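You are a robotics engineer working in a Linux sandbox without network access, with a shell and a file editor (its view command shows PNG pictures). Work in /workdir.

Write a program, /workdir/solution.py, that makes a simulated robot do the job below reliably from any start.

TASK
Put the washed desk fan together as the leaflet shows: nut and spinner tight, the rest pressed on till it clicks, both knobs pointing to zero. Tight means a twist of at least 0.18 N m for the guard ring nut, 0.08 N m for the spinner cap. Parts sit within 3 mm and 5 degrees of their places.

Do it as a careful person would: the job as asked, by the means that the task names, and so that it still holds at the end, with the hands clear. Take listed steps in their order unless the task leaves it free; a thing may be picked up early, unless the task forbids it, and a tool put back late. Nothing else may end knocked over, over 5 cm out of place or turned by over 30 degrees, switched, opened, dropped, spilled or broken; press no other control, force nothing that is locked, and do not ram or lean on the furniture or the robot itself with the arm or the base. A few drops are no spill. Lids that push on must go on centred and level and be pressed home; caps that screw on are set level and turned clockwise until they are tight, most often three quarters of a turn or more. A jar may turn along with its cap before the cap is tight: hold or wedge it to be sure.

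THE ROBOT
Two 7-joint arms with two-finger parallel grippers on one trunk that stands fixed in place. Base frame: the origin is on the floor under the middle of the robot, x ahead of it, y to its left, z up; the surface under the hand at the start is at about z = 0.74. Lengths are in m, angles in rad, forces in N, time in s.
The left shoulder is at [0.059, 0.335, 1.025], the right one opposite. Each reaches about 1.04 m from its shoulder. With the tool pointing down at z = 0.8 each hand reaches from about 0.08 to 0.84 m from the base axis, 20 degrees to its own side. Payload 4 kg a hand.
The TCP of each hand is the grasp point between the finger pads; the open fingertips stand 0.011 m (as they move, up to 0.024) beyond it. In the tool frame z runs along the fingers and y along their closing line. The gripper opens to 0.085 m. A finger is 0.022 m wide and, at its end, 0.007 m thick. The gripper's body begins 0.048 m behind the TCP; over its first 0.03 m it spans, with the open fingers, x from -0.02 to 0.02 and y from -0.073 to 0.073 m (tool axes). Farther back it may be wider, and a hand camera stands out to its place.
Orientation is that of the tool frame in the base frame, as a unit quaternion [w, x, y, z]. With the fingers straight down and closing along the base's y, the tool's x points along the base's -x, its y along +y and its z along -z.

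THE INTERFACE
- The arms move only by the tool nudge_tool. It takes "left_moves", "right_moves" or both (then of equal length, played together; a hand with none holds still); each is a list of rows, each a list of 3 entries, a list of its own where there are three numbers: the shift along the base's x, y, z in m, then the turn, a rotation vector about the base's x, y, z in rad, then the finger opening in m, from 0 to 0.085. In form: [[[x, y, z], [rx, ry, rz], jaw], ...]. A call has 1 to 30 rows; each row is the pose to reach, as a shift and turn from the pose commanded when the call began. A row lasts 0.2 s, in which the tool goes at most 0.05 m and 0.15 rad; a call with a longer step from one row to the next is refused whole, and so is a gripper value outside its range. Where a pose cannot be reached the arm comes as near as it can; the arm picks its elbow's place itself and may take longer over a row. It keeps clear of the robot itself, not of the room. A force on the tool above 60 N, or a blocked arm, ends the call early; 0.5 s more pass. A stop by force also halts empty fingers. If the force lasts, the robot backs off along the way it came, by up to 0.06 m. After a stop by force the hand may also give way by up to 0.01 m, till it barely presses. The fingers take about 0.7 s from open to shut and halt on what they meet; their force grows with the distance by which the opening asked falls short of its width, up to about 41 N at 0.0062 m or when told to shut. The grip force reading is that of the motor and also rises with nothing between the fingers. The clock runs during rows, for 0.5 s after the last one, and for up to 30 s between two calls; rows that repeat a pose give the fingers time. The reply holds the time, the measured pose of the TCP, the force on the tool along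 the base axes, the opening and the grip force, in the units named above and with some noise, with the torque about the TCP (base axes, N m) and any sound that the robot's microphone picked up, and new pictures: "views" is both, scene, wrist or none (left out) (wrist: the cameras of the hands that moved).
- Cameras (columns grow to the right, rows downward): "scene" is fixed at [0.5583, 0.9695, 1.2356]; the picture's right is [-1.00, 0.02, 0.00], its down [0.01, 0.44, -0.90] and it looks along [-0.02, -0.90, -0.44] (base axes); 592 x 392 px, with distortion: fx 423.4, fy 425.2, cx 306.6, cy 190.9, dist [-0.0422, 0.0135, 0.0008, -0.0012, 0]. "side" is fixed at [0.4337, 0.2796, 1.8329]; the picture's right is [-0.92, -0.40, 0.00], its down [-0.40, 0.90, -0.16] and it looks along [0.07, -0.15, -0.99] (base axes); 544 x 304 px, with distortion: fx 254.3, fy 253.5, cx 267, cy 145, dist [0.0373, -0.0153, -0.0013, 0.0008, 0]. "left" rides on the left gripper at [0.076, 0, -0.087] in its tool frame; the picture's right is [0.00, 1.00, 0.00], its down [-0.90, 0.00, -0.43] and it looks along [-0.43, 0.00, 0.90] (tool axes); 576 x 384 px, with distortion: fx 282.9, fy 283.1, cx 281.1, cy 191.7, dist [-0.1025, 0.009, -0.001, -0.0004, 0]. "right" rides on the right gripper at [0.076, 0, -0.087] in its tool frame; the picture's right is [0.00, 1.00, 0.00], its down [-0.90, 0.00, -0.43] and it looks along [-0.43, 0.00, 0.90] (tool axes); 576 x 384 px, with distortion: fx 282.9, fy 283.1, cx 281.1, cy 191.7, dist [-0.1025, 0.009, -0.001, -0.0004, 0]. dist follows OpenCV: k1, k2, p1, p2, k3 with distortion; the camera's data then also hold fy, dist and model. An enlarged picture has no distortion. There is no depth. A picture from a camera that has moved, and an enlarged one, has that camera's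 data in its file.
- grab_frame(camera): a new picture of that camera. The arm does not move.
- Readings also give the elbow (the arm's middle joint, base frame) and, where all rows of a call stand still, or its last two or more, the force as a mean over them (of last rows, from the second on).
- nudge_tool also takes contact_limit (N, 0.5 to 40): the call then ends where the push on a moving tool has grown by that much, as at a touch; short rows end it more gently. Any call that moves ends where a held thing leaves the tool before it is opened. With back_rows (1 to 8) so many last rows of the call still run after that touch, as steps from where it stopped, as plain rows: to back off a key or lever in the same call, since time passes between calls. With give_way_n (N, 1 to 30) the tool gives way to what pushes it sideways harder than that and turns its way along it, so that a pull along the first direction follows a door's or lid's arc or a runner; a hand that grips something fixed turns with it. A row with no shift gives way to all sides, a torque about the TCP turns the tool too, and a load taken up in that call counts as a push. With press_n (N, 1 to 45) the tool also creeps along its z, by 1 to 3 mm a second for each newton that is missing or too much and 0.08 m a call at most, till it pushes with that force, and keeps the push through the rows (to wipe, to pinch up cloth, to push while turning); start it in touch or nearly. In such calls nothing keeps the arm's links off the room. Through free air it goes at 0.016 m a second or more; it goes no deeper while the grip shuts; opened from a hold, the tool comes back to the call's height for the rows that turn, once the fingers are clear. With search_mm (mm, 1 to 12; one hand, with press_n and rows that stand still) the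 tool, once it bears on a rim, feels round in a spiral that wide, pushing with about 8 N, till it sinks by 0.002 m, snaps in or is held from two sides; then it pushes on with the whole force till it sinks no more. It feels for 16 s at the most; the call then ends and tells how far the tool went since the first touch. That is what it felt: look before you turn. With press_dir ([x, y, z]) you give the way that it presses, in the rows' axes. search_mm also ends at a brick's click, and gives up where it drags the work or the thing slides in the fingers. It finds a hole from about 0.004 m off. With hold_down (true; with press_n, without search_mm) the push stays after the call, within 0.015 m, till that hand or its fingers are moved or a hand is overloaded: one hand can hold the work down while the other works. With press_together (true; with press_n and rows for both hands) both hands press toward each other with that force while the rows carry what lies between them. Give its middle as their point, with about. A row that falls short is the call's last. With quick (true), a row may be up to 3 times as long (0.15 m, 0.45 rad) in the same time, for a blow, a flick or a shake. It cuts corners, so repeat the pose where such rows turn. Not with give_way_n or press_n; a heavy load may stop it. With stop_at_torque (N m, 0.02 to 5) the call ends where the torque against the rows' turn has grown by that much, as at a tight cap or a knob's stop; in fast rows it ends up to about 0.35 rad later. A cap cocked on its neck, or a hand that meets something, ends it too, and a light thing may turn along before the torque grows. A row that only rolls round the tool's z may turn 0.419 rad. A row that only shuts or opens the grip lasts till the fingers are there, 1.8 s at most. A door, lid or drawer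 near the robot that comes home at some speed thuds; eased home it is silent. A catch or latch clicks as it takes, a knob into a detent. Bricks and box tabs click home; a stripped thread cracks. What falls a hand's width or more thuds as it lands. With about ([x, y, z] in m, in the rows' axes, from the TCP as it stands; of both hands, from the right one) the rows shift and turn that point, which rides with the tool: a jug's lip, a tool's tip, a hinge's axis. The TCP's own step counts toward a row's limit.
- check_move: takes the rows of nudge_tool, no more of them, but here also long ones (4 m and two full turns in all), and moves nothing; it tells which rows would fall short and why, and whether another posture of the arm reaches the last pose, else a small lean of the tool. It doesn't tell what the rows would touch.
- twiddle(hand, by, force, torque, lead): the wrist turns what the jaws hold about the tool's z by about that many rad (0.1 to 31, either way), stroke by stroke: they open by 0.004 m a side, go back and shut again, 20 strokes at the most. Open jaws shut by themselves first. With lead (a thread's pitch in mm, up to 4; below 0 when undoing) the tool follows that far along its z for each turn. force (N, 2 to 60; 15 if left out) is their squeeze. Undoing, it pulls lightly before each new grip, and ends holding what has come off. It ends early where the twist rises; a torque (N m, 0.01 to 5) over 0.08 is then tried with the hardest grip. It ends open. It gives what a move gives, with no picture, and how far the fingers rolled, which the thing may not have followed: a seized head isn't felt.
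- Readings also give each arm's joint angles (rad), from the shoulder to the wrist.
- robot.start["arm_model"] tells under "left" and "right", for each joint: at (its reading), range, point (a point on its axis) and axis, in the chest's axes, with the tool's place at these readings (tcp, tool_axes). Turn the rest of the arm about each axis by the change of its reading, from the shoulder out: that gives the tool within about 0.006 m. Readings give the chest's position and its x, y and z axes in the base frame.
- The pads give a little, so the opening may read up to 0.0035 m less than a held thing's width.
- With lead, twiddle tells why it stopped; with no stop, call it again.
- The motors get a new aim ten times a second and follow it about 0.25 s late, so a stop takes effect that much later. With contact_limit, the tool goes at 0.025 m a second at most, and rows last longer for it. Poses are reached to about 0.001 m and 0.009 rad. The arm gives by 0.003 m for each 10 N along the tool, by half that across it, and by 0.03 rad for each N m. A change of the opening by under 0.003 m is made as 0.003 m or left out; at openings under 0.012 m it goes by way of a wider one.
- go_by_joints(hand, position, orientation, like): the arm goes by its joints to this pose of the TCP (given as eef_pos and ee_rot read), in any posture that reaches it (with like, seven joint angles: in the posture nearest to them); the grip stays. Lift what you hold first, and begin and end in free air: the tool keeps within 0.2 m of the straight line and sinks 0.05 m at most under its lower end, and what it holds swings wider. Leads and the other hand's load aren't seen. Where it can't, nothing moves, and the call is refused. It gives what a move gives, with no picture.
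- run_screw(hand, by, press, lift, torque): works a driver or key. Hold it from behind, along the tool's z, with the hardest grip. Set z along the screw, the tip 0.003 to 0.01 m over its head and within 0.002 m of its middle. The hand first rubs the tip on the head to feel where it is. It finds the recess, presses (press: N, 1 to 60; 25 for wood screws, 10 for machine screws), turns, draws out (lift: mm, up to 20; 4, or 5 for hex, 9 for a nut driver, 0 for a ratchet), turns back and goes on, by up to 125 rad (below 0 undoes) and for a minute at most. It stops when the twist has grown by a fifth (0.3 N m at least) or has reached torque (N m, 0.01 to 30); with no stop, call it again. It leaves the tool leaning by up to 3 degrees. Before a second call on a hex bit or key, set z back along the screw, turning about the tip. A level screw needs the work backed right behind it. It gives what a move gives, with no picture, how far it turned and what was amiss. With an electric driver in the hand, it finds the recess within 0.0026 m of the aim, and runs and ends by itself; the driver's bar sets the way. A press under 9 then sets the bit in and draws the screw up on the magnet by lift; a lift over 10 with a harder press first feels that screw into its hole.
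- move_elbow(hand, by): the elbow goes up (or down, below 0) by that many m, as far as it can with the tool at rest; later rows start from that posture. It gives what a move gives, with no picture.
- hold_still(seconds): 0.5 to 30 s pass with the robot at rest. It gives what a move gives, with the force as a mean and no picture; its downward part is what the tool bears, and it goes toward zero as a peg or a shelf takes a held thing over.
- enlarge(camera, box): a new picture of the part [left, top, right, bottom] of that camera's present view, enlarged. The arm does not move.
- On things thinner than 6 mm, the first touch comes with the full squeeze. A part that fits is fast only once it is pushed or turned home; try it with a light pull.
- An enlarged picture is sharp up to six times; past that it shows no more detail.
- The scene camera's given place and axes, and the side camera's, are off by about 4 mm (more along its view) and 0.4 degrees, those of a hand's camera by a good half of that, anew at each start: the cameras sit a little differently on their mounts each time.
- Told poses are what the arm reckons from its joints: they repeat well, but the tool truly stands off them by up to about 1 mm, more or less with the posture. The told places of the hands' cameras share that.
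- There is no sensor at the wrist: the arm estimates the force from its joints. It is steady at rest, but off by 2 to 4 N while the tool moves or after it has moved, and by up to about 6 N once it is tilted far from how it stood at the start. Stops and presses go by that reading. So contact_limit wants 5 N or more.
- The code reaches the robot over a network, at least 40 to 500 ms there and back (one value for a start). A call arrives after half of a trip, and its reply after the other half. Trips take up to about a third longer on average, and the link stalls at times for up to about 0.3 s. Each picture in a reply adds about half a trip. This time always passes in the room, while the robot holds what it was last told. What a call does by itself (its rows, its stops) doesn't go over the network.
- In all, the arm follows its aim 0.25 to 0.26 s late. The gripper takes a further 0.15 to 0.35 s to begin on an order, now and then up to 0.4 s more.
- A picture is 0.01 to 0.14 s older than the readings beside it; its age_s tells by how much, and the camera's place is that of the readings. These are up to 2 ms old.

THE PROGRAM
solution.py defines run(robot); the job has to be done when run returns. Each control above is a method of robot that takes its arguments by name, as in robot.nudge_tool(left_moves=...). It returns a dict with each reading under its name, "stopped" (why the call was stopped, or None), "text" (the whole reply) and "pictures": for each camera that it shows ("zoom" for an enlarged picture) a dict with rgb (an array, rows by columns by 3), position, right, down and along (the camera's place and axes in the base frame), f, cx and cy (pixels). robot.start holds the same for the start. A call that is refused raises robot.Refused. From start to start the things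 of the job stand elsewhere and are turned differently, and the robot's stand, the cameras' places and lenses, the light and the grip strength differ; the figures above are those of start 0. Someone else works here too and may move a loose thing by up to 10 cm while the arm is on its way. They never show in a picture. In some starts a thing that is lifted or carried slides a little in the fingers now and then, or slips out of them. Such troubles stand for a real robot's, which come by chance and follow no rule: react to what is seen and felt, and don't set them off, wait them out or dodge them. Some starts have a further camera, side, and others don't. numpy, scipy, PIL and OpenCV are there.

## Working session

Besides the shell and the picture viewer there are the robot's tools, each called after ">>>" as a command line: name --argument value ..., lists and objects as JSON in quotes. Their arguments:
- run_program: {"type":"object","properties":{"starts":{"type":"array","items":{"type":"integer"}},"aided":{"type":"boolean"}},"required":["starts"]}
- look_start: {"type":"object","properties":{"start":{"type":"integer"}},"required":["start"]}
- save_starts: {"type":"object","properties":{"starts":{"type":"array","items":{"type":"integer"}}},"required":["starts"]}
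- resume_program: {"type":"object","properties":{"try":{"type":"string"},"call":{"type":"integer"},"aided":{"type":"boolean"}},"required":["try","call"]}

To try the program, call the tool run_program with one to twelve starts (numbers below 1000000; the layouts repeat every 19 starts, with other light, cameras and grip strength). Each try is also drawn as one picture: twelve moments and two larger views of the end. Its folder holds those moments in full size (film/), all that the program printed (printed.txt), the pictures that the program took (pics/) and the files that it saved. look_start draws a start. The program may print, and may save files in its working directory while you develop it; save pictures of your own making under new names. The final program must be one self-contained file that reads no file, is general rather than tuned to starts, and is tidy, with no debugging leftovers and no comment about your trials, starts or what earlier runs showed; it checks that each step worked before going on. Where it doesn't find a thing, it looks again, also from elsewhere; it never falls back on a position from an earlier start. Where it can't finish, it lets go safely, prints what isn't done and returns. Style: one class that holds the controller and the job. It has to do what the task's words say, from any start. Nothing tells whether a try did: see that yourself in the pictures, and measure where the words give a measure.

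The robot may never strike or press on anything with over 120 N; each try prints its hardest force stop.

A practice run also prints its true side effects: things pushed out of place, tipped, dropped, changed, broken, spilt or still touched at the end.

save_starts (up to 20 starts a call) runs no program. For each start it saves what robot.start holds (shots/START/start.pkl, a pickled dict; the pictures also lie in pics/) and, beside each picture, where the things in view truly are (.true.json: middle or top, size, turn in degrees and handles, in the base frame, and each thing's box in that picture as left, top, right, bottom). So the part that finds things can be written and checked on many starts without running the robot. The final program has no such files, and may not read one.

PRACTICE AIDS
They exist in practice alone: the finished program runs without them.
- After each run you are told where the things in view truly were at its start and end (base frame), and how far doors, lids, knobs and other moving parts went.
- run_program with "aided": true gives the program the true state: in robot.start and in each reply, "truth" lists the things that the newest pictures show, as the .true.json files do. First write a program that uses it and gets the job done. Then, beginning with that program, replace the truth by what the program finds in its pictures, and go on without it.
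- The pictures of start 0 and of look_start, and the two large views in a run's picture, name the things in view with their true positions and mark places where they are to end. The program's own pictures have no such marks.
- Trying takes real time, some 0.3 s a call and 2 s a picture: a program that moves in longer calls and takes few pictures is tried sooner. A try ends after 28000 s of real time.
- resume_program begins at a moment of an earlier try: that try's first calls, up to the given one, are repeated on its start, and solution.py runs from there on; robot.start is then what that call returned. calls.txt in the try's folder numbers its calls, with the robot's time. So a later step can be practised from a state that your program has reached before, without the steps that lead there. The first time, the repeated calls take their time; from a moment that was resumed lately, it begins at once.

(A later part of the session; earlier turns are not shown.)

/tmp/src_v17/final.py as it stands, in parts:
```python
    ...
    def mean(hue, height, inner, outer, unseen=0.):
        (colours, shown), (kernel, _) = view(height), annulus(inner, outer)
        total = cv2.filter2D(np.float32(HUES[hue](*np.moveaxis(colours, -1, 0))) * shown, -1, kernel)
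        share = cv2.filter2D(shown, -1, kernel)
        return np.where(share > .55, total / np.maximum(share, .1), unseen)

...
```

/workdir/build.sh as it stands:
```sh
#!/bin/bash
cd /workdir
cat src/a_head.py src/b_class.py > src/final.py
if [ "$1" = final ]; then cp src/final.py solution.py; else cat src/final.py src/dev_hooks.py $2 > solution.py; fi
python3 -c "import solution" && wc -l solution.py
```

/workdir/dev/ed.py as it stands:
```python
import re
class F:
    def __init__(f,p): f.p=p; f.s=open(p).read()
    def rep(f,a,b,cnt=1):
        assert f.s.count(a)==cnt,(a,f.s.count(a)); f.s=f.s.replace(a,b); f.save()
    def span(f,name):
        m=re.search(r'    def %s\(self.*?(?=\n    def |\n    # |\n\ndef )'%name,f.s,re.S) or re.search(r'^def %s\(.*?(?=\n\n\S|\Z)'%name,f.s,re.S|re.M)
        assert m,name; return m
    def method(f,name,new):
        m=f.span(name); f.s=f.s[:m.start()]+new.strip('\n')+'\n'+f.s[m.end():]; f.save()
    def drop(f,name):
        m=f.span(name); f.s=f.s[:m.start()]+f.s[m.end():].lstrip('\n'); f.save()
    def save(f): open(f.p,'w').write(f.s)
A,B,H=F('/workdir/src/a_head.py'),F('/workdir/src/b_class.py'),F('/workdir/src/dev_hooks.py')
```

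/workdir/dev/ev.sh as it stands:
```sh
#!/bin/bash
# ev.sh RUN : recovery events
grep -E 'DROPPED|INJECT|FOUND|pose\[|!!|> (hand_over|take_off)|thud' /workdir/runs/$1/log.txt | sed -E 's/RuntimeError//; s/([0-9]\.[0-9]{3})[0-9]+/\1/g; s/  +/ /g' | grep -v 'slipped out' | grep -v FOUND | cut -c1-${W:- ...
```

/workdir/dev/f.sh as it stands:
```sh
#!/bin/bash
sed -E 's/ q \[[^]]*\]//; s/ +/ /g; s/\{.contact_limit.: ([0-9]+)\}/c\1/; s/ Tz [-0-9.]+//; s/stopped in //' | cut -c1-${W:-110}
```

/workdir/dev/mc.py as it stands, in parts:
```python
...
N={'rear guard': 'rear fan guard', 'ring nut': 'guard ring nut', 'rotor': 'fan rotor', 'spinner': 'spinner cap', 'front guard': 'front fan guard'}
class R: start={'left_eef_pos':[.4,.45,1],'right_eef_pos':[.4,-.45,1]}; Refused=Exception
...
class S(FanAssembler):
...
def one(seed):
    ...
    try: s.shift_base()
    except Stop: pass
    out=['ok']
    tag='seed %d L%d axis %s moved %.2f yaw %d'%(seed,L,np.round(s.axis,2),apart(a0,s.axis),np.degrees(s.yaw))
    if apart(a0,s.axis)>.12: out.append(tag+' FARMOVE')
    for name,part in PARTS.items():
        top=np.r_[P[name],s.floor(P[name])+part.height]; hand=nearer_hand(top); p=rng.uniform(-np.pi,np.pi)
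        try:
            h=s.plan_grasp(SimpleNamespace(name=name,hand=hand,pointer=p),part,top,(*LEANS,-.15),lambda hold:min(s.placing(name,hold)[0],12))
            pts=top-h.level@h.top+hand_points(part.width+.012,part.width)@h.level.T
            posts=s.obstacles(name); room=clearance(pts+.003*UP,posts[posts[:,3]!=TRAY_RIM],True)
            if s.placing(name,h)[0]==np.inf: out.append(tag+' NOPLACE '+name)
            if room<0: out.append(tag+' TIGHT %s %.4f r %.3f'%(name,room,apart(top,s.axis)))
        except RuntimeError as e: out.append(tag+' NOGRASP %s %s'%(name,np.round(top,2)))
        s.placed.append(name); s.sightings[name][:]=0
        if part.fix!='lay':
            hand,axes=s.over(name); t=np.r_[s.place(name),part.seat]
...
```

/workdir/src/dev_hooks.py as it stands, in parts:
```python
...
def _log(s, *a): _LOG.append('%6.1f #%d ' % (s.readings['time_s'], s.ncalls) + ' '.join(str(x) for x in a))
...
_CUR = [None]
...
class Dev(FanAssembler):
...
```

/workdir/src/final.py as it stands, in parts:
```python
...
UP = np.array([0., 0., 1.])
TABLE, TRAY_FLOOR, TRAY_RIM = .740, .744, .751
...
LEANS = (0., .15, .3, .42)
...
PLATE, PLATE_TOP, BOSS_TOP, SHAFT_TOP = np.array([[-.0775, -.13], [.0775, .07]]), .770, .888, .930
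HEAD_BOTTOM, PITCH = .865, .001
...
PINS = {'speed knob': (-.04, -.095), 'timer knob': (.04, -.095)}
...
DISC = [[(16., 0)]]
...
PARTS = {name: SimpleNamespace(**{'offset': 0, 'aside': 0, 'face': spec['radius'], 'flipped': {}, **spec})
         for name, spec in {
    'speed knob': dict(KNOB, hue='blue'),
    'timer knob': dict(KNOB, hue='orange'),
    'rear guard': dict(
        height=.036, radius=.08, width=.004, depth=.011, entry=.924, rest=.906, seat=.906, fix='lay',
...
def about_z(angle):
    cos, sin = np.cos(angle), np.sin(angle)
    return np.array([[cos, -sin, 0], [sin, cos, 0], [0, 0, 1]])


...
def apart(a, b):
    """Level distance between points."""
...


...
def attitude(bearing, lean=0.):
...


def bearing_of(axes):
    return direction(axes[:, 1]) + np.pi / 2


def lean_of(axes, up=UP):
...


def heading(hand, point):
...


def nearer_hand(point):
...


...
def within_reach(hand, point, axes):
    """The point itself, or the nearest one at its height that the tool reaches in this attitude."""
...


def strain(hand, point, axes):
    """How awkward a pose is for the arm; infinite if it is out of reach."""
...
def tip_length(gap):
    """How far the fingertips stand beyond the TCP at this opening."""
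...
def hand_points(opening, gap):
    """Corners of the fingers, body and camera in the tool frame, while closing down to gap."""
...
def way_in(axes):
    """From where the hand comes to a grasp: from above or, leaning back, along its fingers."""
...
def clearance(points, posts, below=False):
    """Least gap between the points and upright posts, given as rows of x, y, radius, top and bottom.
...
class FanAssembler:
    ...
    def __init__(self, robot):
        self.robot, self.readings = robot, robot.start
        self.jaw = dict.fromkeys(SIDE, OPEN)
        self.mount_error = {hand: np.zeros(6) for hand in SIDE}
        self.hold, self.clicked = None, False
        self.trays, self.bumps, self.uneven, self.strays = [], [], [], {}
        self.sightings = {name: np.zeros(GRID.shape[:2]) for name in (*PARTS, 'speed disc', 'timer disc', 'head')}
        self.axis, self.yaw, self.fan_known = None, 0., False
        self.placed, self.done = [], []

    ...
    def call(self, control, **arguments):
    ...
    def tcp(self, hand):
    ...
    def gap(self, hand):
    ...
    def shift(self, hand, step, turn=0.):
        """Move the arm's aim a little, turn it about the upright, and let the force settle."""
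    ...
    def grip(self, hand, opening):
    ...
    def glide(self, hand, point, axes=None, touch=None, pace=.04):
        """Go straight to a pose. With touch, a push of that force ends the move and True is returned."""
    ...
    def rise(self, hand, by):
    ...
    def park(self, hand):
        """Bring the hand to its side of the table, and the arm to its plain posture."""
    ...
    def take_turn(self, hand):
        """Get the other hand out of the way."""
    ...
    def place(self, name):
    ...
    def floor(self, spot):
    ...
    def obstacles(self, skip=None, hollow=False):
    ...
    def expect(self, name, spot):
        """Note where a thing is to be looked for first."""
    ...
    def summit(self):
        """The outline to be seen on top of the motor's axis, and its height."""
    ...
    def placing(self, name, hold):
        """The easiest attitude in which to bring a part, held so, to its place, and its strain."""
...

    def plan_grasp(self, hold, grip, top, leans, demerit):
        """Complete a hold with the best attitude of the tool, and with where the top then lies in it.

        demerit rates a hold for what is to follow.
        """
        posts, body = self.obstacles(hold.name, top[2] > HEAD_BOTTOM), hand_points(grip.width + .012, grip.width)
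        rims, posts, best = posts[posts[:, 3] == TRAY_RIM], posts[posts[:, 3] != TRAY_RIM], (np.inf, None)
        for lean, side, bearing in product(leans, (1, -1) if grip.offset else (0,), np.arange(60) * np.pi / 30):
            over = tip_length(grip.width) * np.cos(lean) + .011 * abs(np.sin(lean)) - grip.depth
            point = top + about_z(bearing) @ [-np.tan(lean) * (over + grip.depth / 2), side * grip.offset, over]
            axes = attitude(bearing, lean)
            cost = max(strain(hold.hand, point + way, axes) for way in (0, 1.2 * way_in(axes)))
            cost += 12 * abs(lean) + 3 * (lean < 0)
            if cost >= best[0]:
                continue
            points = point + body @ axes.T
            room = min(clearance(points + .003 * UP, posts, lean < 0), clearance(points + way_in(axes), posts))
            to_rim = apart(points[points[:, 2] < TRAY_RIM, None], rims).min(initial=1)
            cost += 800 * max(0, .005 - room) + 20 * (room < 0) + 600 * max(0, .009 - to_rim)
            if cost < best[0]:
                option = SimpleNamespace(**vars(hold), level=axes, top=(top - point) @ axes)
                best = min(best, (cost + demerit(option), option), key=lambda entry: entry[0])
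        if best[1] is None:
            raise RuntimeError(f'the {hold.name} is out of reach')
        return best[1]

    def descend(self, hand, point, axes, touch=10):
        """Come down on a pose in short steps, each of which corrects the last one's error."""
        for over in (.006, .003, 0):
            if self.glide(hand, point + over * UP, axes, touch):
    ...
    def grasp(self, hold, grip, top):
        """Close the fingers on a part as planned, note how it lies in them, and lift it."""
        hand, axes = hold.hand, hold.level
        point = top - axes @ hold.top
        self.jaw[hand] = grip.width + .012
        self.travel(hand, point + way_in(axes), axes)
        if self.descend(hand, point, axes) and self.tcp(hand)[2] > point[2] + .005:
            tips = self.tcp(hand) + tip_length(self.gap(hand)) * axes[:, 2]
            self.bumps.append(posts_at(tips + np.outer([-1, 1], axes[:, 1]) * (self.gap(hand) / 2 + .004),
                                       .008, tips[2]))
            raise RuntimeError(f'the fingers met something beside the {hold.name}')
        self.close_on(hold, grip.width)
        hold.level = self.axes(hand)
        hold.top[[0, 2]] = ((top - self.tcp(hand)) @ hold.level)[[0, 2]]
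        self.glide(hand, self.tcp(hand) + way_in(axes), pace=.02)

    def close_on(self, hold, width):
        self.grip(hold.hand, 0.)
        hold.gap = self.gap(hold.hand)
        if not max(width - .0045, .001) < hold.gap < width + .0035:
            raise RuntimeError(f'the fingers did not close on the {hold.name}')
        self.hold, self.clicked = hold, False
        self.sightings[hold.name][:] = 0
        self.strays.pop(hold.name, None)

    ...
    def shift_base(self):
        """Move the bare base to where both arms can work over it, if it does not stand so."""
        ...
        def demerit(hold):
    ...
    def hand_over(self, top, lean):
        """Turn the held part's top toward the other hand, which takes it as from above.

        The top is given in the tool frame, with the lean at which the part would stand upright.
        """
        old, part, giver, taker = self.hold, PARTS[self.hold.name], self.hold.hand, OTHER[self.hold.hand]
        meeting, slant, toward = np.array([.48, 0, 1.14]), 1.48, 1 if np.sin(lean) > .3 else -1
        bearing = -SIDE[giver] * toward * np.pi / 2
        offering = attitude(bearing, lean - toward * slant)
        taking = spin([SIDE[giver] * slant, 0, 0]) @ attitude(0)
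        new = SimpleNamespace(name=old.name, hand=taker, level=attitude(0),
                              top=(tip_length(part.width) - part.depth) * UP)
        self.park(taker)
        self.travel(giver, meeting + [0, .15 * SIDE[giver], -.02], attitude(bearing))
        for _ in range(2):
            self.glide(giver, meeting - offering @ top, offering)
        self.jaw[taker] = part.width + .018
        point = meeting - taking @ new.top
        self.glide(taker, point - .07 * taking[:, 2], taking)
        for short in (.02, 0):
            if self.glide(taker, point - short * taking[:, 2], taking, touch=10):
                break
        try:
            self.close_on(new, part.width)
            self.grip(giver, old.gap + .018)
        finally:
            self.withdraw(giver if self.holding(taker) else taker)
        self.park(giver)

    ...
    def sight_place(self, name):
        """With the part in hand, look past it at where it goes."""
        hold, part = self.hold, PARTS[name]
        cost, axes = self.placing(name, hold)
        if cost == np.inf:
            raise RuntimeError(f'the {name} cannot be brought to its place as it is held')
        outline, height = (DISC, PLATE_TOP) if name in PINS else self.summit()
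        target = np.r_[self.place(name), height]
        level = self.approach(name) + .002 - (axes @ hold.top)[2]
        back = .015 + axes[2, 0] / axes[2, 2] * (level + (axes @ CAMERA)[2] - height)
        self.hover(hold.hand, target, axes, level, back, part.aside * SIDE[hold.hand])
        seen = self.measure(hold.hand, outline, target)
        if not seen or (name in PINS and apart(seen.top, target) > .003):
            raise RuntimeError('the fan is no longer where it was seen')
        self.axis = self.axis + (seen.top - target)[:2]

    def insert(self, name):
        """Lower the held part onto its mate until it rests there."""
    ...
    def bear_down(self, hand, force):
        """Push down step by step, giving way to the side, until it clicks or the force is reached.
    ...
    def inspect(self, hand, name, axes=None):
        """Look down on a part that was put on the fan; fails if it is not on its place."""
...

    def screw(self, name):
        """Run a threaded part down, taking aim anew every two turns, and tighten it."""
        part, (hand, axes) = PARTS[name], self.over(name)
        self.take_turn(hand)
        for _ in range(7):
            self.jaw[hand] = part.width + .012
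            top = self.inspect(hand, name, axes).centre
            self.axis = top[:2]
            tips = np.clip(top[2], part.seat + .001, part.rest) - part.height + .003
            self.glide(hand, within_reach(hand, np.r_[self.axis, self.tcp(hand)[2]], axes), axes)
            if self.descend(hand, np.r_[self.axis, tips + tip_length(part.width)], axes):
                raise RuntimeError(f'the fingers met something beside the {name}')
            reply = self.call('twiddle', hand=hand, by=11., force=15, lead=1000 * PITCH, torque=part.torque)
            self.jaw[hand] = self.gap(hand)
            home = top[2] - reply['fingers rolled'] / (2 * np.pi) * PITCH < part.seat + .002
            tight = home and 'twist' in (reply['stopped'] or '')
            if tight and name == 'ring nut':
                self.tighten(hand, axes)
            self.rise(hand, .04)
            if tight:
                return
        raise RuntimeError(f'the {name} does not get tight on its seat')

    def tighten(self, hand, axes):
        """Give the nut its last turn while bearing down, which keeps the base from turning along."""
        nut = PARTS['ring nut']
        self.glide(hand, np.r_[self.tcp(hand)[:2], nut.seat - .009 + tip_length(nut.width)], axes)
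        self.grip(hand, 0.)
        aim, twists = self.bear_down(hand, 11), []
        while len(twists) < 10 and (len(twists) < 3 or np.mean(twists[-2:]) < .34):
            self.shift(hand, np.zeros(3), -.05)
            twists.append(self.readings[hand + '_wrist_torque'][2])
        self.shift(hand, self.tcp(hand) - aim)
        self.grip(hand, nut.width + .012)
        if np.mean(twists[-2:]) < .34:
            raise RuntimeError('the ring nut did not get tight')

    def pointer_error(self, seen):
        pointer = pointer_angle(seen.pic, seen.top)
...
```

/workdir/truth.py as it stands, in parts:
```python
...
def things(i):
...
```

```bash
cd /workdir && python3 - <<'E'
import sys; sys.path.insert(0,'dev')
from ed import *
B.rep("        self.hold, self.clicked = None, False\n","        self.hold, self.clicked, self.turns = None, False, 0.\n")
B.rep("        self.hold, self.clicked = hold, False\n","        self.hold, self.clicked, self.turns = hold, False, 0.\n")
B.rep('''        """Run a threaded part down, taking aim anew every two turns, and tighten it."""
''','''        """Run a threaded part down, taking aim anew every two turns, and tighten it.

        It is tight where the twist rises at the thread's end, or rises at once with the part seen down.
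        """
''')
B.rep("""            home = top[2] - reply['fingers rolled'] / (2 * np.pi) * PITCH < part.seat + .002
            tight = home and 'twist' in (reply['stopped'] or '')
""","""            self.turns += reply['fingers rolled'] / (2 * np.pi)
            run_down = part.rest - self.turns * PITCH < part.seat + .0003
            seen_down = reply['fingers rolled'] < .5 and top[2] < part.seat + .0025
            tight = 'twist' in (reply['stopped'] or '') and (run_down or seen_down)
""")
B.method('plan_grasp','''
    def plan_grasp(self, hold, grip, top, leans, demerit):
        """Complete a hold with the best attitude of the tool, and with where the top then lies in it.

        Next to a tray's rim the grip may be shallower. demerit rates a hold for what is to follow.
        """
        posts, body = self.obstacles(hold.name, top[2] > HEAD_BOTTOM), hand_points(grip.width + .012, grip.width)
        rims, posts, best = posts[posts[:, 3] == TRAY_RIM], posts[posts[:, 3] != TRAY_RIM], (np.inf, None)
        depths = {grip.depth, min(grip.depth, max(.006, top[2] - TRAY_RIM - .0001))}
        sides = (1, -1) if grip.offset else (0,)
        for lean, depth, side, bearing in product(leans, depths, sides, np.arange(60) * np.pi / 30):
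            over = tip_length(grip.width) * np.cos(lean) + .011 * abs(np.sin(lean)) - depth
            point = top + about_z(bearing) @ [-np.tan(lean) * (over + depth / 2), side * grip.offset, over]
            axes = attitude(bearing, lean)
            cost = max(strain(hold.hand, point + way, axes) for way in (0, 1.2 * way_in(axes)))
            cost += 12 * abs(lean) + 3 * (lean < 0) + 8 * (1 - depth / grip.depth)
            if cost >= best[0]:
                continue
            points = point + body @ axes.T
            room = min(clearance(points + .003 * UP, posts, lean < 0), clearance(points + way_in(axes), posts))
            to_rim = apart(points[points[:, 2] < TRAY_RIM, None], rims).min(initial=1)
            cost += 800 * max(0, .005 - room) + 20 * (room < 0) + 600 * max(0, .009 - to_rim)
            if cost < best[0]:
                option = SimpleNamespace(**vars(hold), level=axes, top=(top - point) @ axes)
                best = min(best, (cost + demerit(option), option), key=lambda entry: entry[0])
        if best[1] is None:
            raise RuntimeError(f'the {hold.name} is out of reach')
        return best[1]
''')
B.rep("""        if self.descend(hand, point, axes) and self.tcp(hand)[2] > point[2] + .005:
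            tips""","""        blocked = self.descend(hand, point, axes) and self.tcp(hand)[2] > point[2] + .005
        if not blocked:
            self.grip(hand, 0.)
        if self.gap(hand) > grip.width + .0028:
            tips""")
B.rep("""        self.close_on(hold, grip.width)
""","""        self.confirm(hold, grip.width)
""")
B.rep("""    def close_on(self, hold, width):
        self.grip(hold.hand, 0.)
""","""    def confirm(self, hold, width):
        \"\"\"Count a part as held if the shut fingers stand at its width.\"\"\"
""")
B.rep("""            self.close_on(new, part.width)
""","""            self.grip(taker, 0.)
            self.confirm(new, part.width)
""")
E
grep -n close_on -r src/*.py dev/*.py | grep -v final; ./build.sh; cat > dev/plans.py <<'E'
import sys; sys.path.insert(0,'/workdir/dev'); sys.argv=['',0]
from mc import *
for L in range(18):
    T=things(L); s=S(R()); s.yaw=np.radians(T['desk fan base']['yaw']); s.fan_known=True
    s.axis=np.array(T['desk fan base']['centre'][:2])+about_z(s.yaw)[:2,:2]@[0,.03]
    s.trays=[(np.array(T['fan drying tray'+k]['centre'][:2]),np.radians(T['fan drying tray'+k]['yaw']+90)) for k in 'LR']
    P={n:np.array(T[N.get(n,n)]['centre'][:2]) for n in PARTS}
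    for n in PARTS: s.expect(n,P[n])
    try: s.shift_base()
    except Stop: pass
    out=[]
    for name,part in PARTS.items():
        top=np.r_[P[name],s.floor(P[name])+part.height]; hand=nearer_hand(top); p=np.radians(T[N.get(name,name)]['yaw']+90)
        h=s.plan_grasp(SimpleNamespace(name=name,hand=hand,pointer=p),part,top,(*LEANS,-.15),lambda hold:min(s.placing(name,hold)[0],12))
        pts=top-h.level@h.top+hand_points(part.width+.012,part.width)@h.level.T; d=top[2]-pts[:,2].min()
        posts=s.obstacles(name); tr=apart(pts[pts[:,2]<TRAY_RIM,None],posts[posts[:,3]==TRAY_RIM]).min(initial=1)
        if abs(d-part.depth)>3e-4 or abs(lean_of(h.level))>.01 or tr<.009: out.append('%s d%.1f l%.2f rim%.0f'%(name,d*1e3,lean_of(h.level),min(tr*1e3,99)))
        s.placed.append(name); s.sightings[name][:]=0; s.done.append(name)
    print(L,'; '.join(out))
E
python3 dev/plans.py
```

```text
1552 solution.py
0 front guard d8.5 l0.15 rim99
1 speed knob d13.0 l0.30 rim20; rotor d9.0 l0.15 rim99; front guard d8.5 l0.15 rim99
2 rotor d9.0 l0.15 rim99; spinner d13.0 l0.15 rim10; front guard d8.5 l0.30 rim99
3 speed knob d9.9 l0.00 rim99
4 speed knob d13.0 l0.00 rim8; rotor d9.0 l0.15 rim99; spinner d13.0 l0.30 rim10; front guard d8.5 l0.30 rim99
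5 spinner d8.9 l0.00 rim99; hub cover d9.5 l0.15 rim99
6 timer knob d9.9 l0.00 rim99; rotor d9.0 l0.15 rim99; spinner d8.9 l0.15 rim99; front guard d8.5 l0.15 rim99
7 
8 
9 spinner d13.0 l0.00 rim6
10 
11 speed knob d9.9 l0.00 rim99; ring nut d11.0 l-0.15 rim12
12 ring nut d11.0 l0.00 rim5; rotor d9.0 l0.15 rim99; front guard d8.5 l0.15 rim99
13 hub cover d9.5 l0.15 rim99
14 front guard d8.5 l0.15 rim99
15 speed knob d13.0 l0.00 rim9; timer knob d9.9 l0.00 rim99; rotor d9.0 l0.15 rim99; spinner d13.0 l0.15 rim28; front guard d8.5 l0.15 rim99
16 speed knob d9.9 l0.00 rim99; ring nut d11.0 l-0.15 rim11
17 ring nut d11.0 l0.15 rim10; front guard d8.5 l0.15 rim99; hub cover d9.5 l0.15 rim99
```

```bash
cd /workdir && python3 - <<'E'
import sys; sys.path.insert(0,'dev')
from ed import *
B.rep("        if self.gap(hand) > grip.width + .0028:\n","        if blocked or self.gap(hand) > grip.width + .0028:\n")
E
./build.sh
```

```text
1552 solution.py
```

>>> run_program --starts '[7055,6047,60,62,63,68,72,73]'

```text
start 7055: the program ran to its end; ended at 1065 s after 479 calls; force stops 0; side effects: none; picture: runs/031_start7055/film.png
truly, at the start (base frame, m): desk fan base middle [0.586, 0.151, 0.835], turned 100.0 degrees; rear fan guard middle [0.59, 0.452, 0.762], turned -179.0 degrees; fan rotor middle [0.434, -0.098, 0.758], turned -158.0 degrees; speed knob middle [0.406, 0.523, 0.752], turned -163.0 degrees; timer knob middle [0.567, 0.309, 0.752], turned 169.0 degrees; guard ring nut middle [0.483, 0.343, 0.751], turned -89.0 degrees; spinner cap middle [0.647, -0.033, 0.752], turned -89.0 degrees; front fan guard middle [0.577, -0.172, 0.771], turned -88.0 degrees; hub cover middle [0.396, 0.34, 0.753], turned -100.0 degrees; fan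 drying tray middle [0.527, 0.419, 0.745], turned -89.0 degrees; fan drying tray middle [0.515, -0.143, 0.745], turned -88.0 degrees; green toddler t-shirt middle [0.55, 0.719, 0.762], its own corners (two of the hem, then the upper outer ends) [[0.596, 0.663, 0.756], [0.564, 0.666, 0.741], [0.579, 0.723, 0.741], [0.446, 0.666, 0.741]], the middle of its top edge [0.534, 0.754, 0.744], 23% lying open; desk fan leaflet middle [0.864, 0.235, 0.873], turned -79.0 degrees
truly, at the end (base frame, m): desk fan base middle [0.528, 0.137, 0.835], turned -74.0 degrees; rear fan guard middle [0.556, 0.145, 0.888], turned -18.0 degrees; fan rotor middle [0.556, 0.145, 0.906], turned -145.0 degrees; speed knob middle [0.455, 0.157, 0.779], turned -75.0 degrees; timer knob middle [0.478, 0.081, 0.779], turned -73.0 degrees; guard ring nut middle [0.557, 0.145, 0.88], turned 47.0 degrees; spinner cap middle [0.557, 0.145, 0.928], turned -70.0 degrees; front fan guard middle [0.556, 0.145, 0.928], turned -59.0 degrees; hub cover middle [0.556, 0.145, 0.957], turned -128.0 degrees; fan drying tray middle [0.527, 0.419, 0.745], turned -89.0 degrees; green toddler t-shirt middle [0.55, 0.719, 0.762], its own corners (two of the hem, then the upper outer ends) [[0.596, 0.663, 0.756], [0.564, 0.666, 0.741], [0.579, 0.723, 0.741], [0.446, 0.666, 0.741]], the middle of its top edge [0.534, 0.754, 0.744], 23% lying open
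truly, parts that move: red gift box right front ear turns from 90 (shut) to 0 (open) degrees: -0 at the start, -0 to -0 on the way, -0 at the end
Trouble: the fingers did not close on the timer knob.
The fan is assembled.

start 6047: the program ran to its end; ended at 1307 s after 563 calls; force stops 0; side effects: none; picture: runs/031_start6047/film.png
truly, at the start (base frame, m): desk fan base middle [0.588, -0.043, 0.835], turned -84.0 degrees; rear fan guard middle [0.635, 0.313, 0.762], turned 180.0 degrees; fan rotor middle [0.496, -0.23, 0.758], turned -160.0 degrees; speed knob middle [0.503, 0.375, 0.752], turned -111.0 degrees; timer knob middle [0.671, 0.09, 0.748], turned 91.0 degrees; guard ring nut middle [0.554, 0.187, 0.751], turned -137.0 degrees; spinner cap middle [0.443, -0.389, 0.752], turned -174.0 degrees; front fan guard middle [0.638, -0.308, 0.771], turned -90.0 degrees; hub cover middle [0.457, 0.21, 0.753], turned -90.0 degrees; fan drying tray middle [0.577, -0.277, 0.745], turned -90.0 degrees; fan drying tray middle [0.572, 0.28, 0.745], turned -90.0 degrees
truly, at the end (base frame, m): desk fan base middle [0.589, -0.041, 0.835], turned -86.0 degrees; rear fan guard middle [0.619, -0.039, 0.888], turned 168.0 degrees; fan rotor middle [0.619, -0.039, 0.906], turned -145.0 degrees; speed knob middle [0.522, -0.006, 0.779], turned -85.0 degrees; timer knob middle [0.528, -0.086, 0.779], turned -86.0 degrees; spinner cap middle [0.619, -0.039, 0.928], turned -126.0 degrees; front fan guard middle [0.619, -0.039, 0.928], turned -78.0 degrees; hub cover middle [0.619, -0.039, 0.957], turned -104.0 degrees; green toddler t-shirt middle [0.6, 0.569, 0.762], its own corners (two of the hem, then the upper outer ends) [[0.645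, 0.513, 0.756], [0.614, 0.516, 0.741], [0.628, 0.573, 0.741], [0.496, 0.516, 0.741]], the middle of its top edge [0.584, 0.604, 0.744], 23% lying open; fan drying tray middle [0.572, 0.28, 0.745], turned -90.0 degrees; fan drying tray middle [0.576, -0.277, 0.745], turned -90.0 degrees
Trouble: the rear guard does not lie in the fingers as it should.
Trouble: the rear guard slipped out of the fingers.
Trouble: the fingers did not close on the front guard.
The fan is assembled.

start 60: the program ran to its end; ended at 1127 s after 498 calls; force stops 0; side effects: none; picture: runs/031_start60/film.png
truly, at the start (base frame, m): desk fan base middle [0.673, 0.01, 0.835], turned 103.0 degrees; rear fan guard middle [0.687, 0.293, 0.762], turned 179.0 degrees; fan rotor middle [0.545, -0.24, 0.758], turned -170.0 degrees; speed knob middle [0.491, 0.247, 0.752], turned 87.0 degrees; timer knob middle [0.687, 0.158, 0.752], turned 155.0 degrees; guard ring nut middle [0.577, 0.187, 0.751], turned -91.0 degrees; spinner cap middle [0.527, -0.387, 0.752], turned 139.0 degrees; front fan guard middle [0.671, -0.341, 0.771], turned -100.0 degrees; hub cover middle [0.507, 0.194, 0.753], turned -91.0 degrees; fan drying tray middle [0.623, 0.261, 0.745], turned -91.0 degrees; fan drying tray middle [0.616, -0.301, 0.745], turned -100.0 degrees
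truly, at the end (base frame, m): desk fan base middle [0.58, 0.007, 0.835], turned 99.0 degrees; rear fan guard middle [0.55, 0.001, 0.888], turned 146.0 degrees; fan rotor middle [0.55, 0.002, 0.906], turned -142.0 degrees; speed knob middle [0.649, -0.023, 0.779], turned 100.0 degrees; timer knob middle [0.636, 0.056, 0.779], turned 100.0 degrees; guard ring nut middle [0.55, 0.002, 0.88], turned -124.0 degrees; spinner cap middle [0.55, 0.002, 0.928], turned 169.0 degrees; front fan guard middle [0.55, 0.001, 0.928], turned -72.0 degrees; hub cover middle [0.55, 0.001, 0.957], turned -109.0 degrees; green toddler t-shirt middle [0.649, 0.57, 0.762], its own corners (two of the hem, then the upper outer ends) [[0.695, 0.514, 0.756], [0.663, 0.517, 0.741], [0.678, 0.573, 0.741], [0.546, 0.516, 0.741]], the middle of its top edge [0.634, 0.604, 0.744], 23% lying open; fan drying tray middle [0.616, -0.301, 0.745], turned -100.0 degrees; fan drying tray middle [0.623, 0.261, 0.745], turned -91.0 degrees
truly, parts that move: red gift box right inner wall turns from 90 (shut) to 0 (open) degrees: 0 at the start, 0 to 0 on the way, 0 at the end
Trouble: the fingers did not close on the spinner.
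The fan is assembled.

start 62: the program ran to its end; ended at 954 s after 458 calls; force stops 0; side effects: none; picture: runs/031_start62/film.png
truly, at the start (base frame, m): desk fan base middle [0.588, -0.043, 0.835], turned -84.0 degrees; rear fan guard middle [0.635, 0.313, 0.762], turned 180.0 degrees; fan rotor middle [0.496, -0.23, 0.758], turned -160.0 degrees; speed knob middle [0.503, 0.375, 0.752], turned -111.0 degrees; timer knob middle [0.671, 0.09, 0.748], turned 91.0 degrees; guard ring nut middle [0.554, 0.187, 0.751], turned -137.0 degrees; spinner cap middle [0.443, -0.389, 0.752], turned -174.0 degrees; front fan guard middle [0.638, -0.308, 0.771], turned -90.0 degrees; hub cover middle [0.457, 0.21, 0.753], turned -90.0 degrees; fan drying tray middle [0.577, -0.277, 0.745], turned -90.0 degrees; fan drying tray middle [0.572, 0.28, 0.745], turned -90.0 degrees
truly, at the end (base frame, m): desk fan base middle [0.589, -0.042, 0.835], turned -85.0 degrees; rear fan guard middle [0.619, -0.039, 0.888], turned 121.0 degrees; fan rotor middle [0.619, -0.04, 0.906], turned -145.0 degrees; speed knob middle [0.522, -0.008, 0.779], turned -85.0 degrees; timer knob middle [0.529, -0.088, 0.779], turned -85.0 degrees; guard ring nut middle [0.619, -0.04, 0.88], turned -118.0 degrees; spinner cap middle [0.619, -0.04, 0.928], turned -126.0 degrees; front fan guard middle [0.619, -0.039, 0.928], turned -61.0 degrees; hub cover middle [0.619, -0.039, 0.957], turned -104.0 degrees; green toddler t-shirt middle [0.6, 0.569, 0.762], its own corners (two of the hem, then the upper outer ends) [[0.645, 0.513, 0.756], [0.614, 0.516, 0.741], [0.628, 0.573, 0.741], [0.496, 0.516, 0.741]], the middle of its top edge [0.584, 0.604, 0.744],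 23% lying open; fan drying tray middle [0.572, 0.28, 0.745], turned -90.0 degrees; fan drying tray middle [0.577, -0.277, 0.745], turned -90.0 degrees
The fan is assembled.

start 63: the program ran to its end; ended at 1141 s after 478 calls; force stops 0; side effects: none; picture: runs/031_start63/film.png
truly, at the start (base frame, m): desk fan base middle [0.586, 0.151, 0.835], turned 100.0 degrees; rear fan guard middle [0.59, 0.452, 0.762], turned -179.0 degrees; fan rotor middle [0.434, -0.098, 0.758], turned -158.0 degrees; speed knob middle [0.406, 0.523, 0.752], turned -163.0 degrees; timer knob middle [0.567, 0.309, 0.752], turned 169.0 degrees; guard ring nut middle [0.483, 0.343, 0.751], turned -89.0 degrees; spinner cap middle [0.647, -0.033, 0.752], turned -89.0 degrees; front fan guard middle [0.577, -0.172, 0.771], turned -88.0 degrees; hub cover middle [0.396, 0.34, 0.753], turned -100.0 degrees; fan drying tray middle [0.527, 0.419, 0.745], turned -89.0 degrees; fan drying tray middle [0.515, -0.143, 0.745], turned -88.0 degrees; desk fan leaflet middle [0.864, 0.235, 0.873], turned -79.0 degrees
truly, at the end (base frame, m): desk fan base middle [0.585, 0.148, 0.835], turned 94.0 degrees; rear fan guard middle [0.556, 0.145, 0.888], turned 146.0 degrees; fan rotor middle [0.556, 0.146, 0.906], turned -145.0 degrees; speed knob middle [0.652, 0.113, 0.779], turned 94.0 degrees; timer knob middle [0.646, 0.192, 0.779], turned 94.0 degrees; guard ring nut middle [0.555, 0.146, 0.88], turned -136.0 degrees; spinner cap middle [0.555, 0.146, 0.928], turned -70.0 degrees; front fan guard middle [0.556, 0.145, 0.928], turned -59.0 degrees; hub cover middle [0.556, 0.145, 0.957], turned -128.0 degrees; fan drying tray middle [0.527, 0.419, 0.745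], turned -89.0 degrees; green toddler t-shirt middle [0.55, 0.719, 0.762], its own corners (two of the hem, then the upper outer ends) [[0.596, 0.663, 0.756], [0.564, 0.666, 0.741], [0.579, 0.723, 0.741], [0.446, 0.666, 0.741]], the middle of its top edge [0.534, 0.754, 0.744], 23% lying open
The fan is assembled.

start 68: the program ran to its end; ended at 1098 s after 529 calls; force stops 0; side effects: none; picture: runs/031_start68/film.png
truly, at the start (base frame, m): desk fan base middle [0.586, -0.024, 0.835], turned -90.0 degrees; rear fan guard middle [0.592, 0.248, 0.762], turned 174.0 degrees; fan rotor middle [0.481, -0.266, 0.758], turned 178.0 degrees; speed knob middle [0.389, 0.246, 0.752], turned 101.0 degrees; timer knob middle [0.513, 0.133, 0.752], turned 139.0 degrees; guard ring nut middle [0.603, 0.111, 0.751], turned -26.0 degrees; spinner cap middle [0.427, -0.397, 0.752], turned 155.0 degrees; front fan guard middle [0.583, -0.391, 0.771], turned -112.0 degrees; hub cover middle [0.391, 0.129, 0.753], turned -17.0 degrees; fan drying tray middle [0.538, -0.34, 0.745], turned -112.0 degrees; fan drying tray middle [0.526, 0.222, 0.745], turned -96.0 degrees
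truly, at the end (base frame, m): desk fan base middle [0.586, -0.022, 0.835], turned -91.0 degrees; rear fan guard middle [0.616, -0.023, 0.888], turned 129.0 degrees; fan rotor middle [0.616, -0.022, 0.906], turned -168.0 degrees; speed knob middle [0.523, 0.02, 0.779], turned -91.0 degrees; timer knob middle [0.521, -0.06, 0.779], turned -91.0 degrees; guard ring nut middle [0.616, -0.023, 0.88], turned -147.0 degrees; spinner cap middle [0.616, -0.023, 0.928], turned -171.0 degrees; front fan guard middle [0.616, -0.023, 0.928], turned -83.0 degrees; hub cover middle [0.616, -0.023, 0.957], turned -17.0 degrees; green toddler t-shirt middle [0.549, 0.52, 0.762], its own corners (two of the hem, then the upper outer ends) [[0.595, 0.464, 0.756], [0.563, 0.467, 0.741], [0.578, 0.523, 0.741], [0.446, 0.466, 0.741]], the middle of its top edge [0.534, 0.554, 0.744], 23% lying open; fan drying tray middle [0.538, -0.34, 0.745], turned -112.0 degrees; fan drying tray middle [0.526, 0.222, 0.745], turned -96.0 degrees
Trouble: the fan is no longer where it was seen.
Trouble: the fingers did not close on the spinner.
The fan is assembled.

start 72: the program ran to its end; ended at 1150 s after 468 calls; force stops 0; side effects: none; picture: runs/031_start72/film.png
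truly, at the start (base frame, m): desk fan base middle [0.711, 0.096, 0.835], turned 170.0 degrees; rear fan guard middle [0.689, 0.393, 0.762], turned -180.0 degrees; fan rotor middle [0.551, -0.124, 0.758], turned -163.0 degrees; speed knob middle [0.557, 0.46, 0.752], turned -102.0 degrees; timer knob middle [0.654, 0.253, 0.752], turned 154.0 degrees; guard ring nut middle [0.531, 0.362, 0.751], turned 26.0 degrees; spinner cap middle [0.516, -0.24, 0.752], turned -93.0 degrees; front fan guard middle [0.688, -0.209, 0.771], turned -93.0 degrees; hub cover middle [0.512, 0.289, 0.753], turned -90.0 degrees; fan drying tray middle [0.626, 0.359, 0.745], turned -90.0 degrees; fan drying tray middle [0.629, -0.175, 0.745], turned -93.0 degrees
truly, at the end (base frame, m): desk fan base middle [0.622, 0.082, 0.835], turned 165.0 degrees; rear fan guard middle [0.615, 0.052, 0.888], turned 149.0 degrees; fan rotor middle [0.615, 0.053, 0.906], turned -148.0 degrees; speed knob middle [0.677, 0.134, 0.779], turned 166.0 degrees; timer knob middle [0.6, 0.154, 0.779], turned 165.0 degrees; guard ring nut middle [0.615, 0.053, 0.88], turned -11.0 degrees; spinner cap middle [0.615, 0.053, 0.928], turned -61.0 degrees; front fan guard middle [0.615, 0.052, 0.928], turned -64.0 degrees; hub cover middle [0.615, 0.052, 0.957], turned -104.0 degrees; fan drying tray middle [0.626, 0.359, 0.745], turned -90.0 degrees; green toddler t-shirt middle [0.65, 0.669, 0.762], its own corners (two of the hem, then the upper outer ends) [[0.695, 0.613, 0.756], [0.664, 0.616, 0.741], [0.679, 0.673, 0.741], [0.546, 0.616, 0.741]], the middle of its top edge [0.634, 0.704, 0.744], 23% lying open
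The fan is assembled.

start 73: the program ran to its end; ended at 965 s after 457 calls; force stops 0; side effects: none; picture: runs/031_start73/film.png
truly, at the start (base frame, m): desk fan base middle [0.542, 0.13, 0.835], turned 91.0 degrees; rear fan guard middle [0.533, 0.472, 0.762], turned -176.0 degrees; fan rotor middle [0.379, -0.11, 0.758], turned -156.0 degrees; speed knob middle [0.338, 0.469, 0.752], turned -164.0 degrees; timer knob middle [0.507, 0.336, 0.752], turned 135.0 degrees; guard ring nut middle [0.487, 0.258, 0.747], turned -109.0 degrees; spinner cap middle [0.516, -0.065, 0.752], turned -35.0 degrees; front fan guard middle [0.525, -0.18, 0.771], turned -86.0 degrees; hub cover middle [0.362, 0.384, 0.753], turned 88.0 degrees; fan drying tray middle [0.462, -0.153, 0.745], turned -86.0 degrees; fan drying tray middle [0.472, 0.434, 0.745], turned -86.0 degrees
truly, at the end (base frame, m): desk fan base middle [0.538, 0.126, 0.835], turned 86.0 degrees; rear fan guard middle [0.507, 0.127, 0.888], turned 137.0 degrees; fan rotor middle [0.507, 0.128, 0.906], turned -155.0 degrees; speed knob middle [0.599, 0.082, 0.779], turned 88.0 degrees; timer knob middle [0.604, 0.162, 0.779], turned 87.0 degrees; guard ring nut middle [0.508, 0.128, 0.88], turned 165.0 degrees; spinner cap middle [0.508, 0.128, 0.928], turned -57.0 degrees; front fan guard middle [0.507, 0.127, 0.928], turned -58.0 degrees; hub cover middle [0.507, 0.127, 0.957], turned 59.0 degrees; fan drying tray middle [0.472, 0.434, 0.745], turned -86.0 degrees; green toddler t-shirt middle [0.5, 0.719, 0.762], its own corners (two of the hem, then the upper outer ends) [[0.546, 0.663, 0.756], [0.514, 0.666, 0.741], [0.529, 0.723, 0.741], [0.396, 0.666, 0.741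]], the middle of its top edge [0.484, 0.754, 0.744], 23% lying open
The fan is assembled.
```

```bash
cd /workdir && awk '/> screw ring nut/{p=1} /> fit rotor/{p=0} p' runs/031_start7055/log.txt | grep -A22 -m1 "rolled': 10.996.*" >/dev/null; grep -E "'torque'" runs/031_start7055/log.txt | sed -E "s/\. (left|right) .*'torque': /\1 T/; s/'fingers rolled': //" | W=110 dev/f.sh; for d in runs/031* runs/027*; do echo -n "$d "; awk '/> tighten/{p=1} /> inspect/{p=0} p' $d/log.txt | sed -nE 's/.*Tz ([-0-9.]+).*/\1/p' | tr '\n' ' '; echo; done; grep -B6 -A12 'no longer' runs/031_start68/log.txt | grep -E 'fit\[|!!|axis|> ' | W=130 dev/f.sh; grep -E 'axis|sight_place boss' runs/031_start68/log.txt | W=130 dev/f.sh | head -9; dev/ev.sh 031_start6047
```

```text
 490.0 #267 left T0.2} {10.996, 'strokes': 5} 
 553.7 #276 left T0.2} {10.996, 'strokes': 5} 
 618.4 #285 left T0.2} {10.996, 'strokes': 5} 
 690.8 #294 left T0.2} {7.522, 'strokes': 7} STOP the twist at the wrist rose to the torque asked for
 863.4 #376 left T0.125} {10.996, 'strokes': 5} 
 920.3 #385 left T0.125} {7.575, 'strokes': 5} STOP the twist at the wrist rose to the torque asked for
runs/031_start60 -0.01 -0.17 -0.02 0.15 0.28 0.34 0.21 0.27 0.43 -0.17 0.03 -0.03 
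runs/031_start6047 -0.02 -0.08 -0.18 0.1 0.01 0.3 0.21 0.49 0.45 0.0 -0.13 
runs/031_start62 -0.04 -0.1 0.11 -0.18 -0.21 -0.2 0.3 0.44 0.51 0.12 0.07 -0.04 
runs/031_start63 -0.01 0.07 0.11 0.3 0.19 -0.06 0.55 0.11 0.58 0.03 0.14 -0.04 
runs/031_start68 0.0 -0.01 0.2 0.24 0.13 0.2 -0.11 -0.14 0.48 0.62 0.46 0.1 0.06 0.01 
runs/031_start7055 0.02 0.0 0.01 0.17 0.33 1.01 0.87 1.08 0.31 0.18 0.04 
runs/031_start72 -0.13 -0.09 -0.52 -0.32 0.13 0.16 0.59 0.59 0.73 -0.33 -0.01 -0.25 
runs/031_start73 -0.04 0.05 -0.11 0.15 0.08 0.34 0.37 0.4 -0.39 -0.01 -0.18 
runs/027_start41 -0.12 -0.03 -0.28 0.13 -0.16 0.24 0.29 0.47 0.19 -0.16 -0.06 
runs/027_start42 -0.05 0.11 0.24 0.31 -0.06 -0.22 0.33 0.09 0.23 0.42 0.45 -0.1 -0.05 0.0 
runs/027_start43 -0.21 -0.26 -0.06 -0.27 -0.18 -0.19 -0.31 0.03 0.36 0.49 -0.03 -0.02 -0.11 
runs/027_start44 -0.04 0.16 -0.01 0.62 0.39 0.38 0.57 0.6 0.05 0.21 -0.21 
runs/027_start45 -0.04 0.3 0.07 0.44 0.37 0.53 0.43 0.33 0.14 0.05 0.14 
runs/027_start46 0.2 0.16 0.53 0.25 0.24 0.65 0.59 0.24 0.13 0.16 0.06 
runs/027_start47 0.12 -0.12 0.27 -0.19 0.29 0.28 0.59 0.29 -0.05 0.56 0.68 0.01 0.06 0.05 
runs/027_start48 -0.06 -0.38 -0.45 -0.24 -0.37 -0.13 0.53 0.44 0.45 -0.07 0.1 -0.1 
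runs/027_start49 0.04 -0.01 -0.15 0.1 -0.06 -0.05 0.06 0.28 0.49 0.25 -0.03 0.09 
runs/027_start54 -0.16 -0.26 0.09 -0.12 -0.4 0.27 0.31 0.52 -0.17 0.05 0.01 
 372.7 #229 > sight_place ring nut
 381.5 #233 fit[43] sight_place boss [ 0.6106 -0.028 0.8926] d [-4.4 -3.9 4.6] share 0.39
 381.5 #233 !! sight_place RuntimeError('the fan is no longer where it was seen')
 381.5 #233 > recover
 383.2 #234 > put_down
 393.5 #237 > release left
 396.5 #239 > search ring nut
 52.9 #27 axis [ 0.6152 -0.0232] yaw -90.2
 127.4 #78 axis [ 0.6162 -0.0234] yaw -90.3
 155.6 #97 axis [ 0.6168 -0.0234] yaw -90.3
 252.2 #152 axis [ 0.6167 -0.0231] yaw -90.3
 323.0 #199 fit[37] sight_place boss [ 0.6153 -0.0239 0.891 ] d [-1.2 -0. 3. ] share 0.86
 323.0 #199 axis [ 0.6152 -0.0237] yaw -90.3
 381.5 #233 fit[43] sight_place boss [ 0.6106 -0.028 0.8926] d [-4.4 -3.9 4.6] share 0.39
 466.5 #264 axis [ 0.6163 -0.0234] yaw -90.3
 495.8 #284 fit[50] sight_place boss [ 0.6157 -0.0239 0.8899] d [-0.6 -0.4 1.9] share 0.78
 406.7 #217 !! check_hold ('the rear guard does not lie in the fingers as it should')
 412.7 #219 *** heard: thud
 470.4 #241 pose[41] guess [0.62 0.25 0.768] -> [0.620 0.248 0.762] tilt 0 share 0.86
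1142.1 #463 !! pick ('the fingers did not close on the front guard')
```

```bash
cd /workdir && python3 - <<'E'
import sys; sys.path.insert(0,'dev')
from ed import *
B.method('screw','''
    def screw(self, name):
        """Run a threaded part down, taking aim anew every two turns, and tighten it.

        The turning is measured out to the thread's end, lest the base be spun round with the part.
        """
        part, (hand, axes) = PARTS[name], self.over(name)
        thread = (part.rest - part.seat) / PITCH * 2 * np.pi
        self.take_turn(hand)
        for _ in range(7):
            self.jaw[hand] = part.width + .012
            top = self.inspect(hand, name, axes).centre
            self.axis = top[:2]
            tips = np.clip(top[2], part.seat + .001, part.rest) - part.height + .003
            self.glide(hand, within_reach(hand, np.r_[self.axis, self.tcp(hand)[2]], axes), axes)
            if self.descend(hand, np.r_[self.axis, tips + tip_length(part.width)], axes):
                raise RuntimeError(f'the fingers met something beside the {name}')
            reply = self.call('twiddle', hand=hand, by=float(np.clip(thread - self.rolled, .8, 11)),
                              force=15, lead=1000 * PITCH, torque=part.torque)
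            self.rolled += reply['fingers rolled']
            self.jaw[hand] = self.gap(hand)
            home = self.rolled > thread - 2 or (reply['fingers rolled'] < .5 and top[2] < part.seat + .0025)
            tight = home and (self.tighten(hand, axes) if name == 'ring nut' else 'twist' in (reply['stopped'] or ''))
            self.rise(hand, .04)
            if tight:
                return
        raise RuntimeError(f'the {name} does not get tight on its seat')
''')
B.method('tighten','''
    def tighten(self, hand, axes):
        """Give the nut its last turn while bearing down, which holds the base; tell whether it got tight."""
        nut = PARTS['ring nut']
        self.glide(hand, np.r_[self.tcp(hand)[:2], nut.seat - .009 + tip_length(nut.width)], axes)
        self.grip(hand, 0.)
        aim, twists, tight = self.bear_down(hand, 11), [], False
        while len(twists) < 10 and not tight:
            self.shift(hand, np.zeros(3), -.05)
            twists.append(self.readings[hand + '_wrist_torque'][2])
            tight = len(twists) >= 3 and np.mean(twists[-3:]) > .34
        self.shift(hand, self.tcp(hand) - aim)
        self.grip(hand, nut.width + .012)
        return tight
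''')
B.rep("self.turns","self.rolled",2)
B.rep("""        outline, height = (DISC, PLATE_TOP) if name in PINS else self.summit()
        target = np.r_[self.place(name), height]
""","""        outline, height = (DISC, PLATE_TOP) if name in PINS else self.summit()
        target, axes = np.r_[self.place(name), height], attitude(bearing_of(axes), max(0, lean_of(axes)))
""")
E
./build.sh; awk 'length>120' src/final.py; grep -B16 -A8 'does not lie' runs/031_start6047/log.txt | W=120 dev/f.sh
```

```text
1551 solution.py
 392.1 #208 . left [0.6193 0.3899 0.7941] F [0.4, 0.1, 1.7] gap 0.0165 c10 
 393.5 #209 . left [0.6193 0.3899 0.7942] F [0.7, -0.1, 1.2] gap 0.0029 
 395.3 #210 . left [0.6189 0.3896 0.8445] F [0.3, 0.4, 0.3] gap 0.0029 
 395.3 #210 > check_hold
 395.3 #211 fit[37] check_hold rear guard [0.6362 0.3137 0.8303] d [1.5 1. 0.1] share 0.73
 395.3 #211 hold [0.0002 0.0785 0.0142] lean 0.000
 395.3 #211 > sight_place rear guard
 397.9 #212 . left [0.6191 0.3899 0.9983] F [0.0, 0.8, -0.4] gap 0.002 
 401.3 #213 . left [ 0.5579 -0.0374 0.9975] F [-0.2, 0.9, 2.3] gap 0.002 
 401.3 #214 fit[38] sight_place boss [ 0.618 -0.0396 0.8913] d [-0.4 0.2 3.3] share 0.83
 401.3 #214 axis [ 0.6177 -0.0396] yaw -83.6
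 401.3 #214 > insert rear guard
 403.6 #215 . left [0.621 0.0398 0.9961] F [1.1, -0.2, 0.1] gap 0.002 
 406.7 #216 . left [0.6217 0.0387 0.9503] F [0.3, -0.1, 2.1] gap 0.002 c10 
 406.7 #216 > check_hold
 406.7 #217 fit[39] check_hold rear guard [ 0.6214 -0.035 0.9319] d [ 4. 4.6 -4. ] share 0.44
 406.7 #217 !! check_hold RuntimeError('the rear guard does not lie in the fingers as it should')
 406.7 #217 > recover
 409.0 #218 . left [0.6219 0.0386 1.0104] F [0.4, 0.2, 0.0] gap 0.002 
 409.0 #218 > put_down
 412.7 #219 *** heard: thud
 412.7 #219 . left [0.6243 0.3791 1.0108] F [-0.6, 1.3, 1.9] gap 0.0 STOP row 11 (left hand): the held thing left the to
 412.7 #219 !! put_down RuntimeError('the rear guard slipped out of the fingers')
 412.7 #219 > recover
 414.1 #220 . left [0.6243 0.3789 1.0107] F [-1.0, 0.6, 1.6] gap 0.0119 
```

```bash
cd /workdir && cat > dev/x_guard.py <<'E'

def run(robot):
    s = _CUR[0] = Dev(robot); rng = np.random.default_rng(int(robot.start['left_eef_pos'][0]*1e4)); name='rear guard'; part=PARTS[name]; hand='left'
    s.park('right'); s.park('left')
    def true():
        s.call('grab_frame', camera='scene'); return _TRUTH['rear fan guard']
    def state():
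        t=true(); return 'g%.1f t%d dz%.1f' % (s.gap(hand)*1e3, t['tilt'], (t['centre'][2]-s.tcp(hand)[2]-dz0)*1e3)
    for trial in range(N):
        depth, offset = CASES[trial % len(CASES)]
        t=true(); top=np.array(t['centre'])+.018*UP
        if t['tilt']>8: print('tilted'); break
        b=heading(hand,top)+rng.uniform(-.4,.4); axes=attitude(b)
        point=top+about_z(b)@[0,offset,tip_length(.004)-depth]
        s.jaw[hand]=.016; s.glide(hand,point+.06*UP,axes); s.descend(hand,point,axes); short=(s.tcp(hand)[2]-point[2])*1e3; s.grip(hand,0.)
        dz0=t['centre'][2]-s.tcp(hand)[2]; out=[state()]
        s.glide(hand,point+.05*UP,axes,pace=.02); out.append(state())
        for k in range(2):
            s.glide(hand,point+.13*UP,axes); s.glide(hand,point+.05*UP,axes)
        out.append(state())
        s.glide(hand,point+.004*UP,axes,touch=8); s.grip(hand,.016); s.glide(hand,point+.07*UP,axes)
        _log(s,'RES d%.0f o%.1f short %.1f |'%(depth*1e3,offset*1e3,short),' | '.join(out))
    open('log.txt', 'w').write('\n'.join(_LOG) + '\n')
N=18; CASES=[(d,.0785) for d in (.005,.007,.009,.011,.014,.018)]
E
./build.sh x dev/x_guard.py
```

```text
1575 solution.py
```

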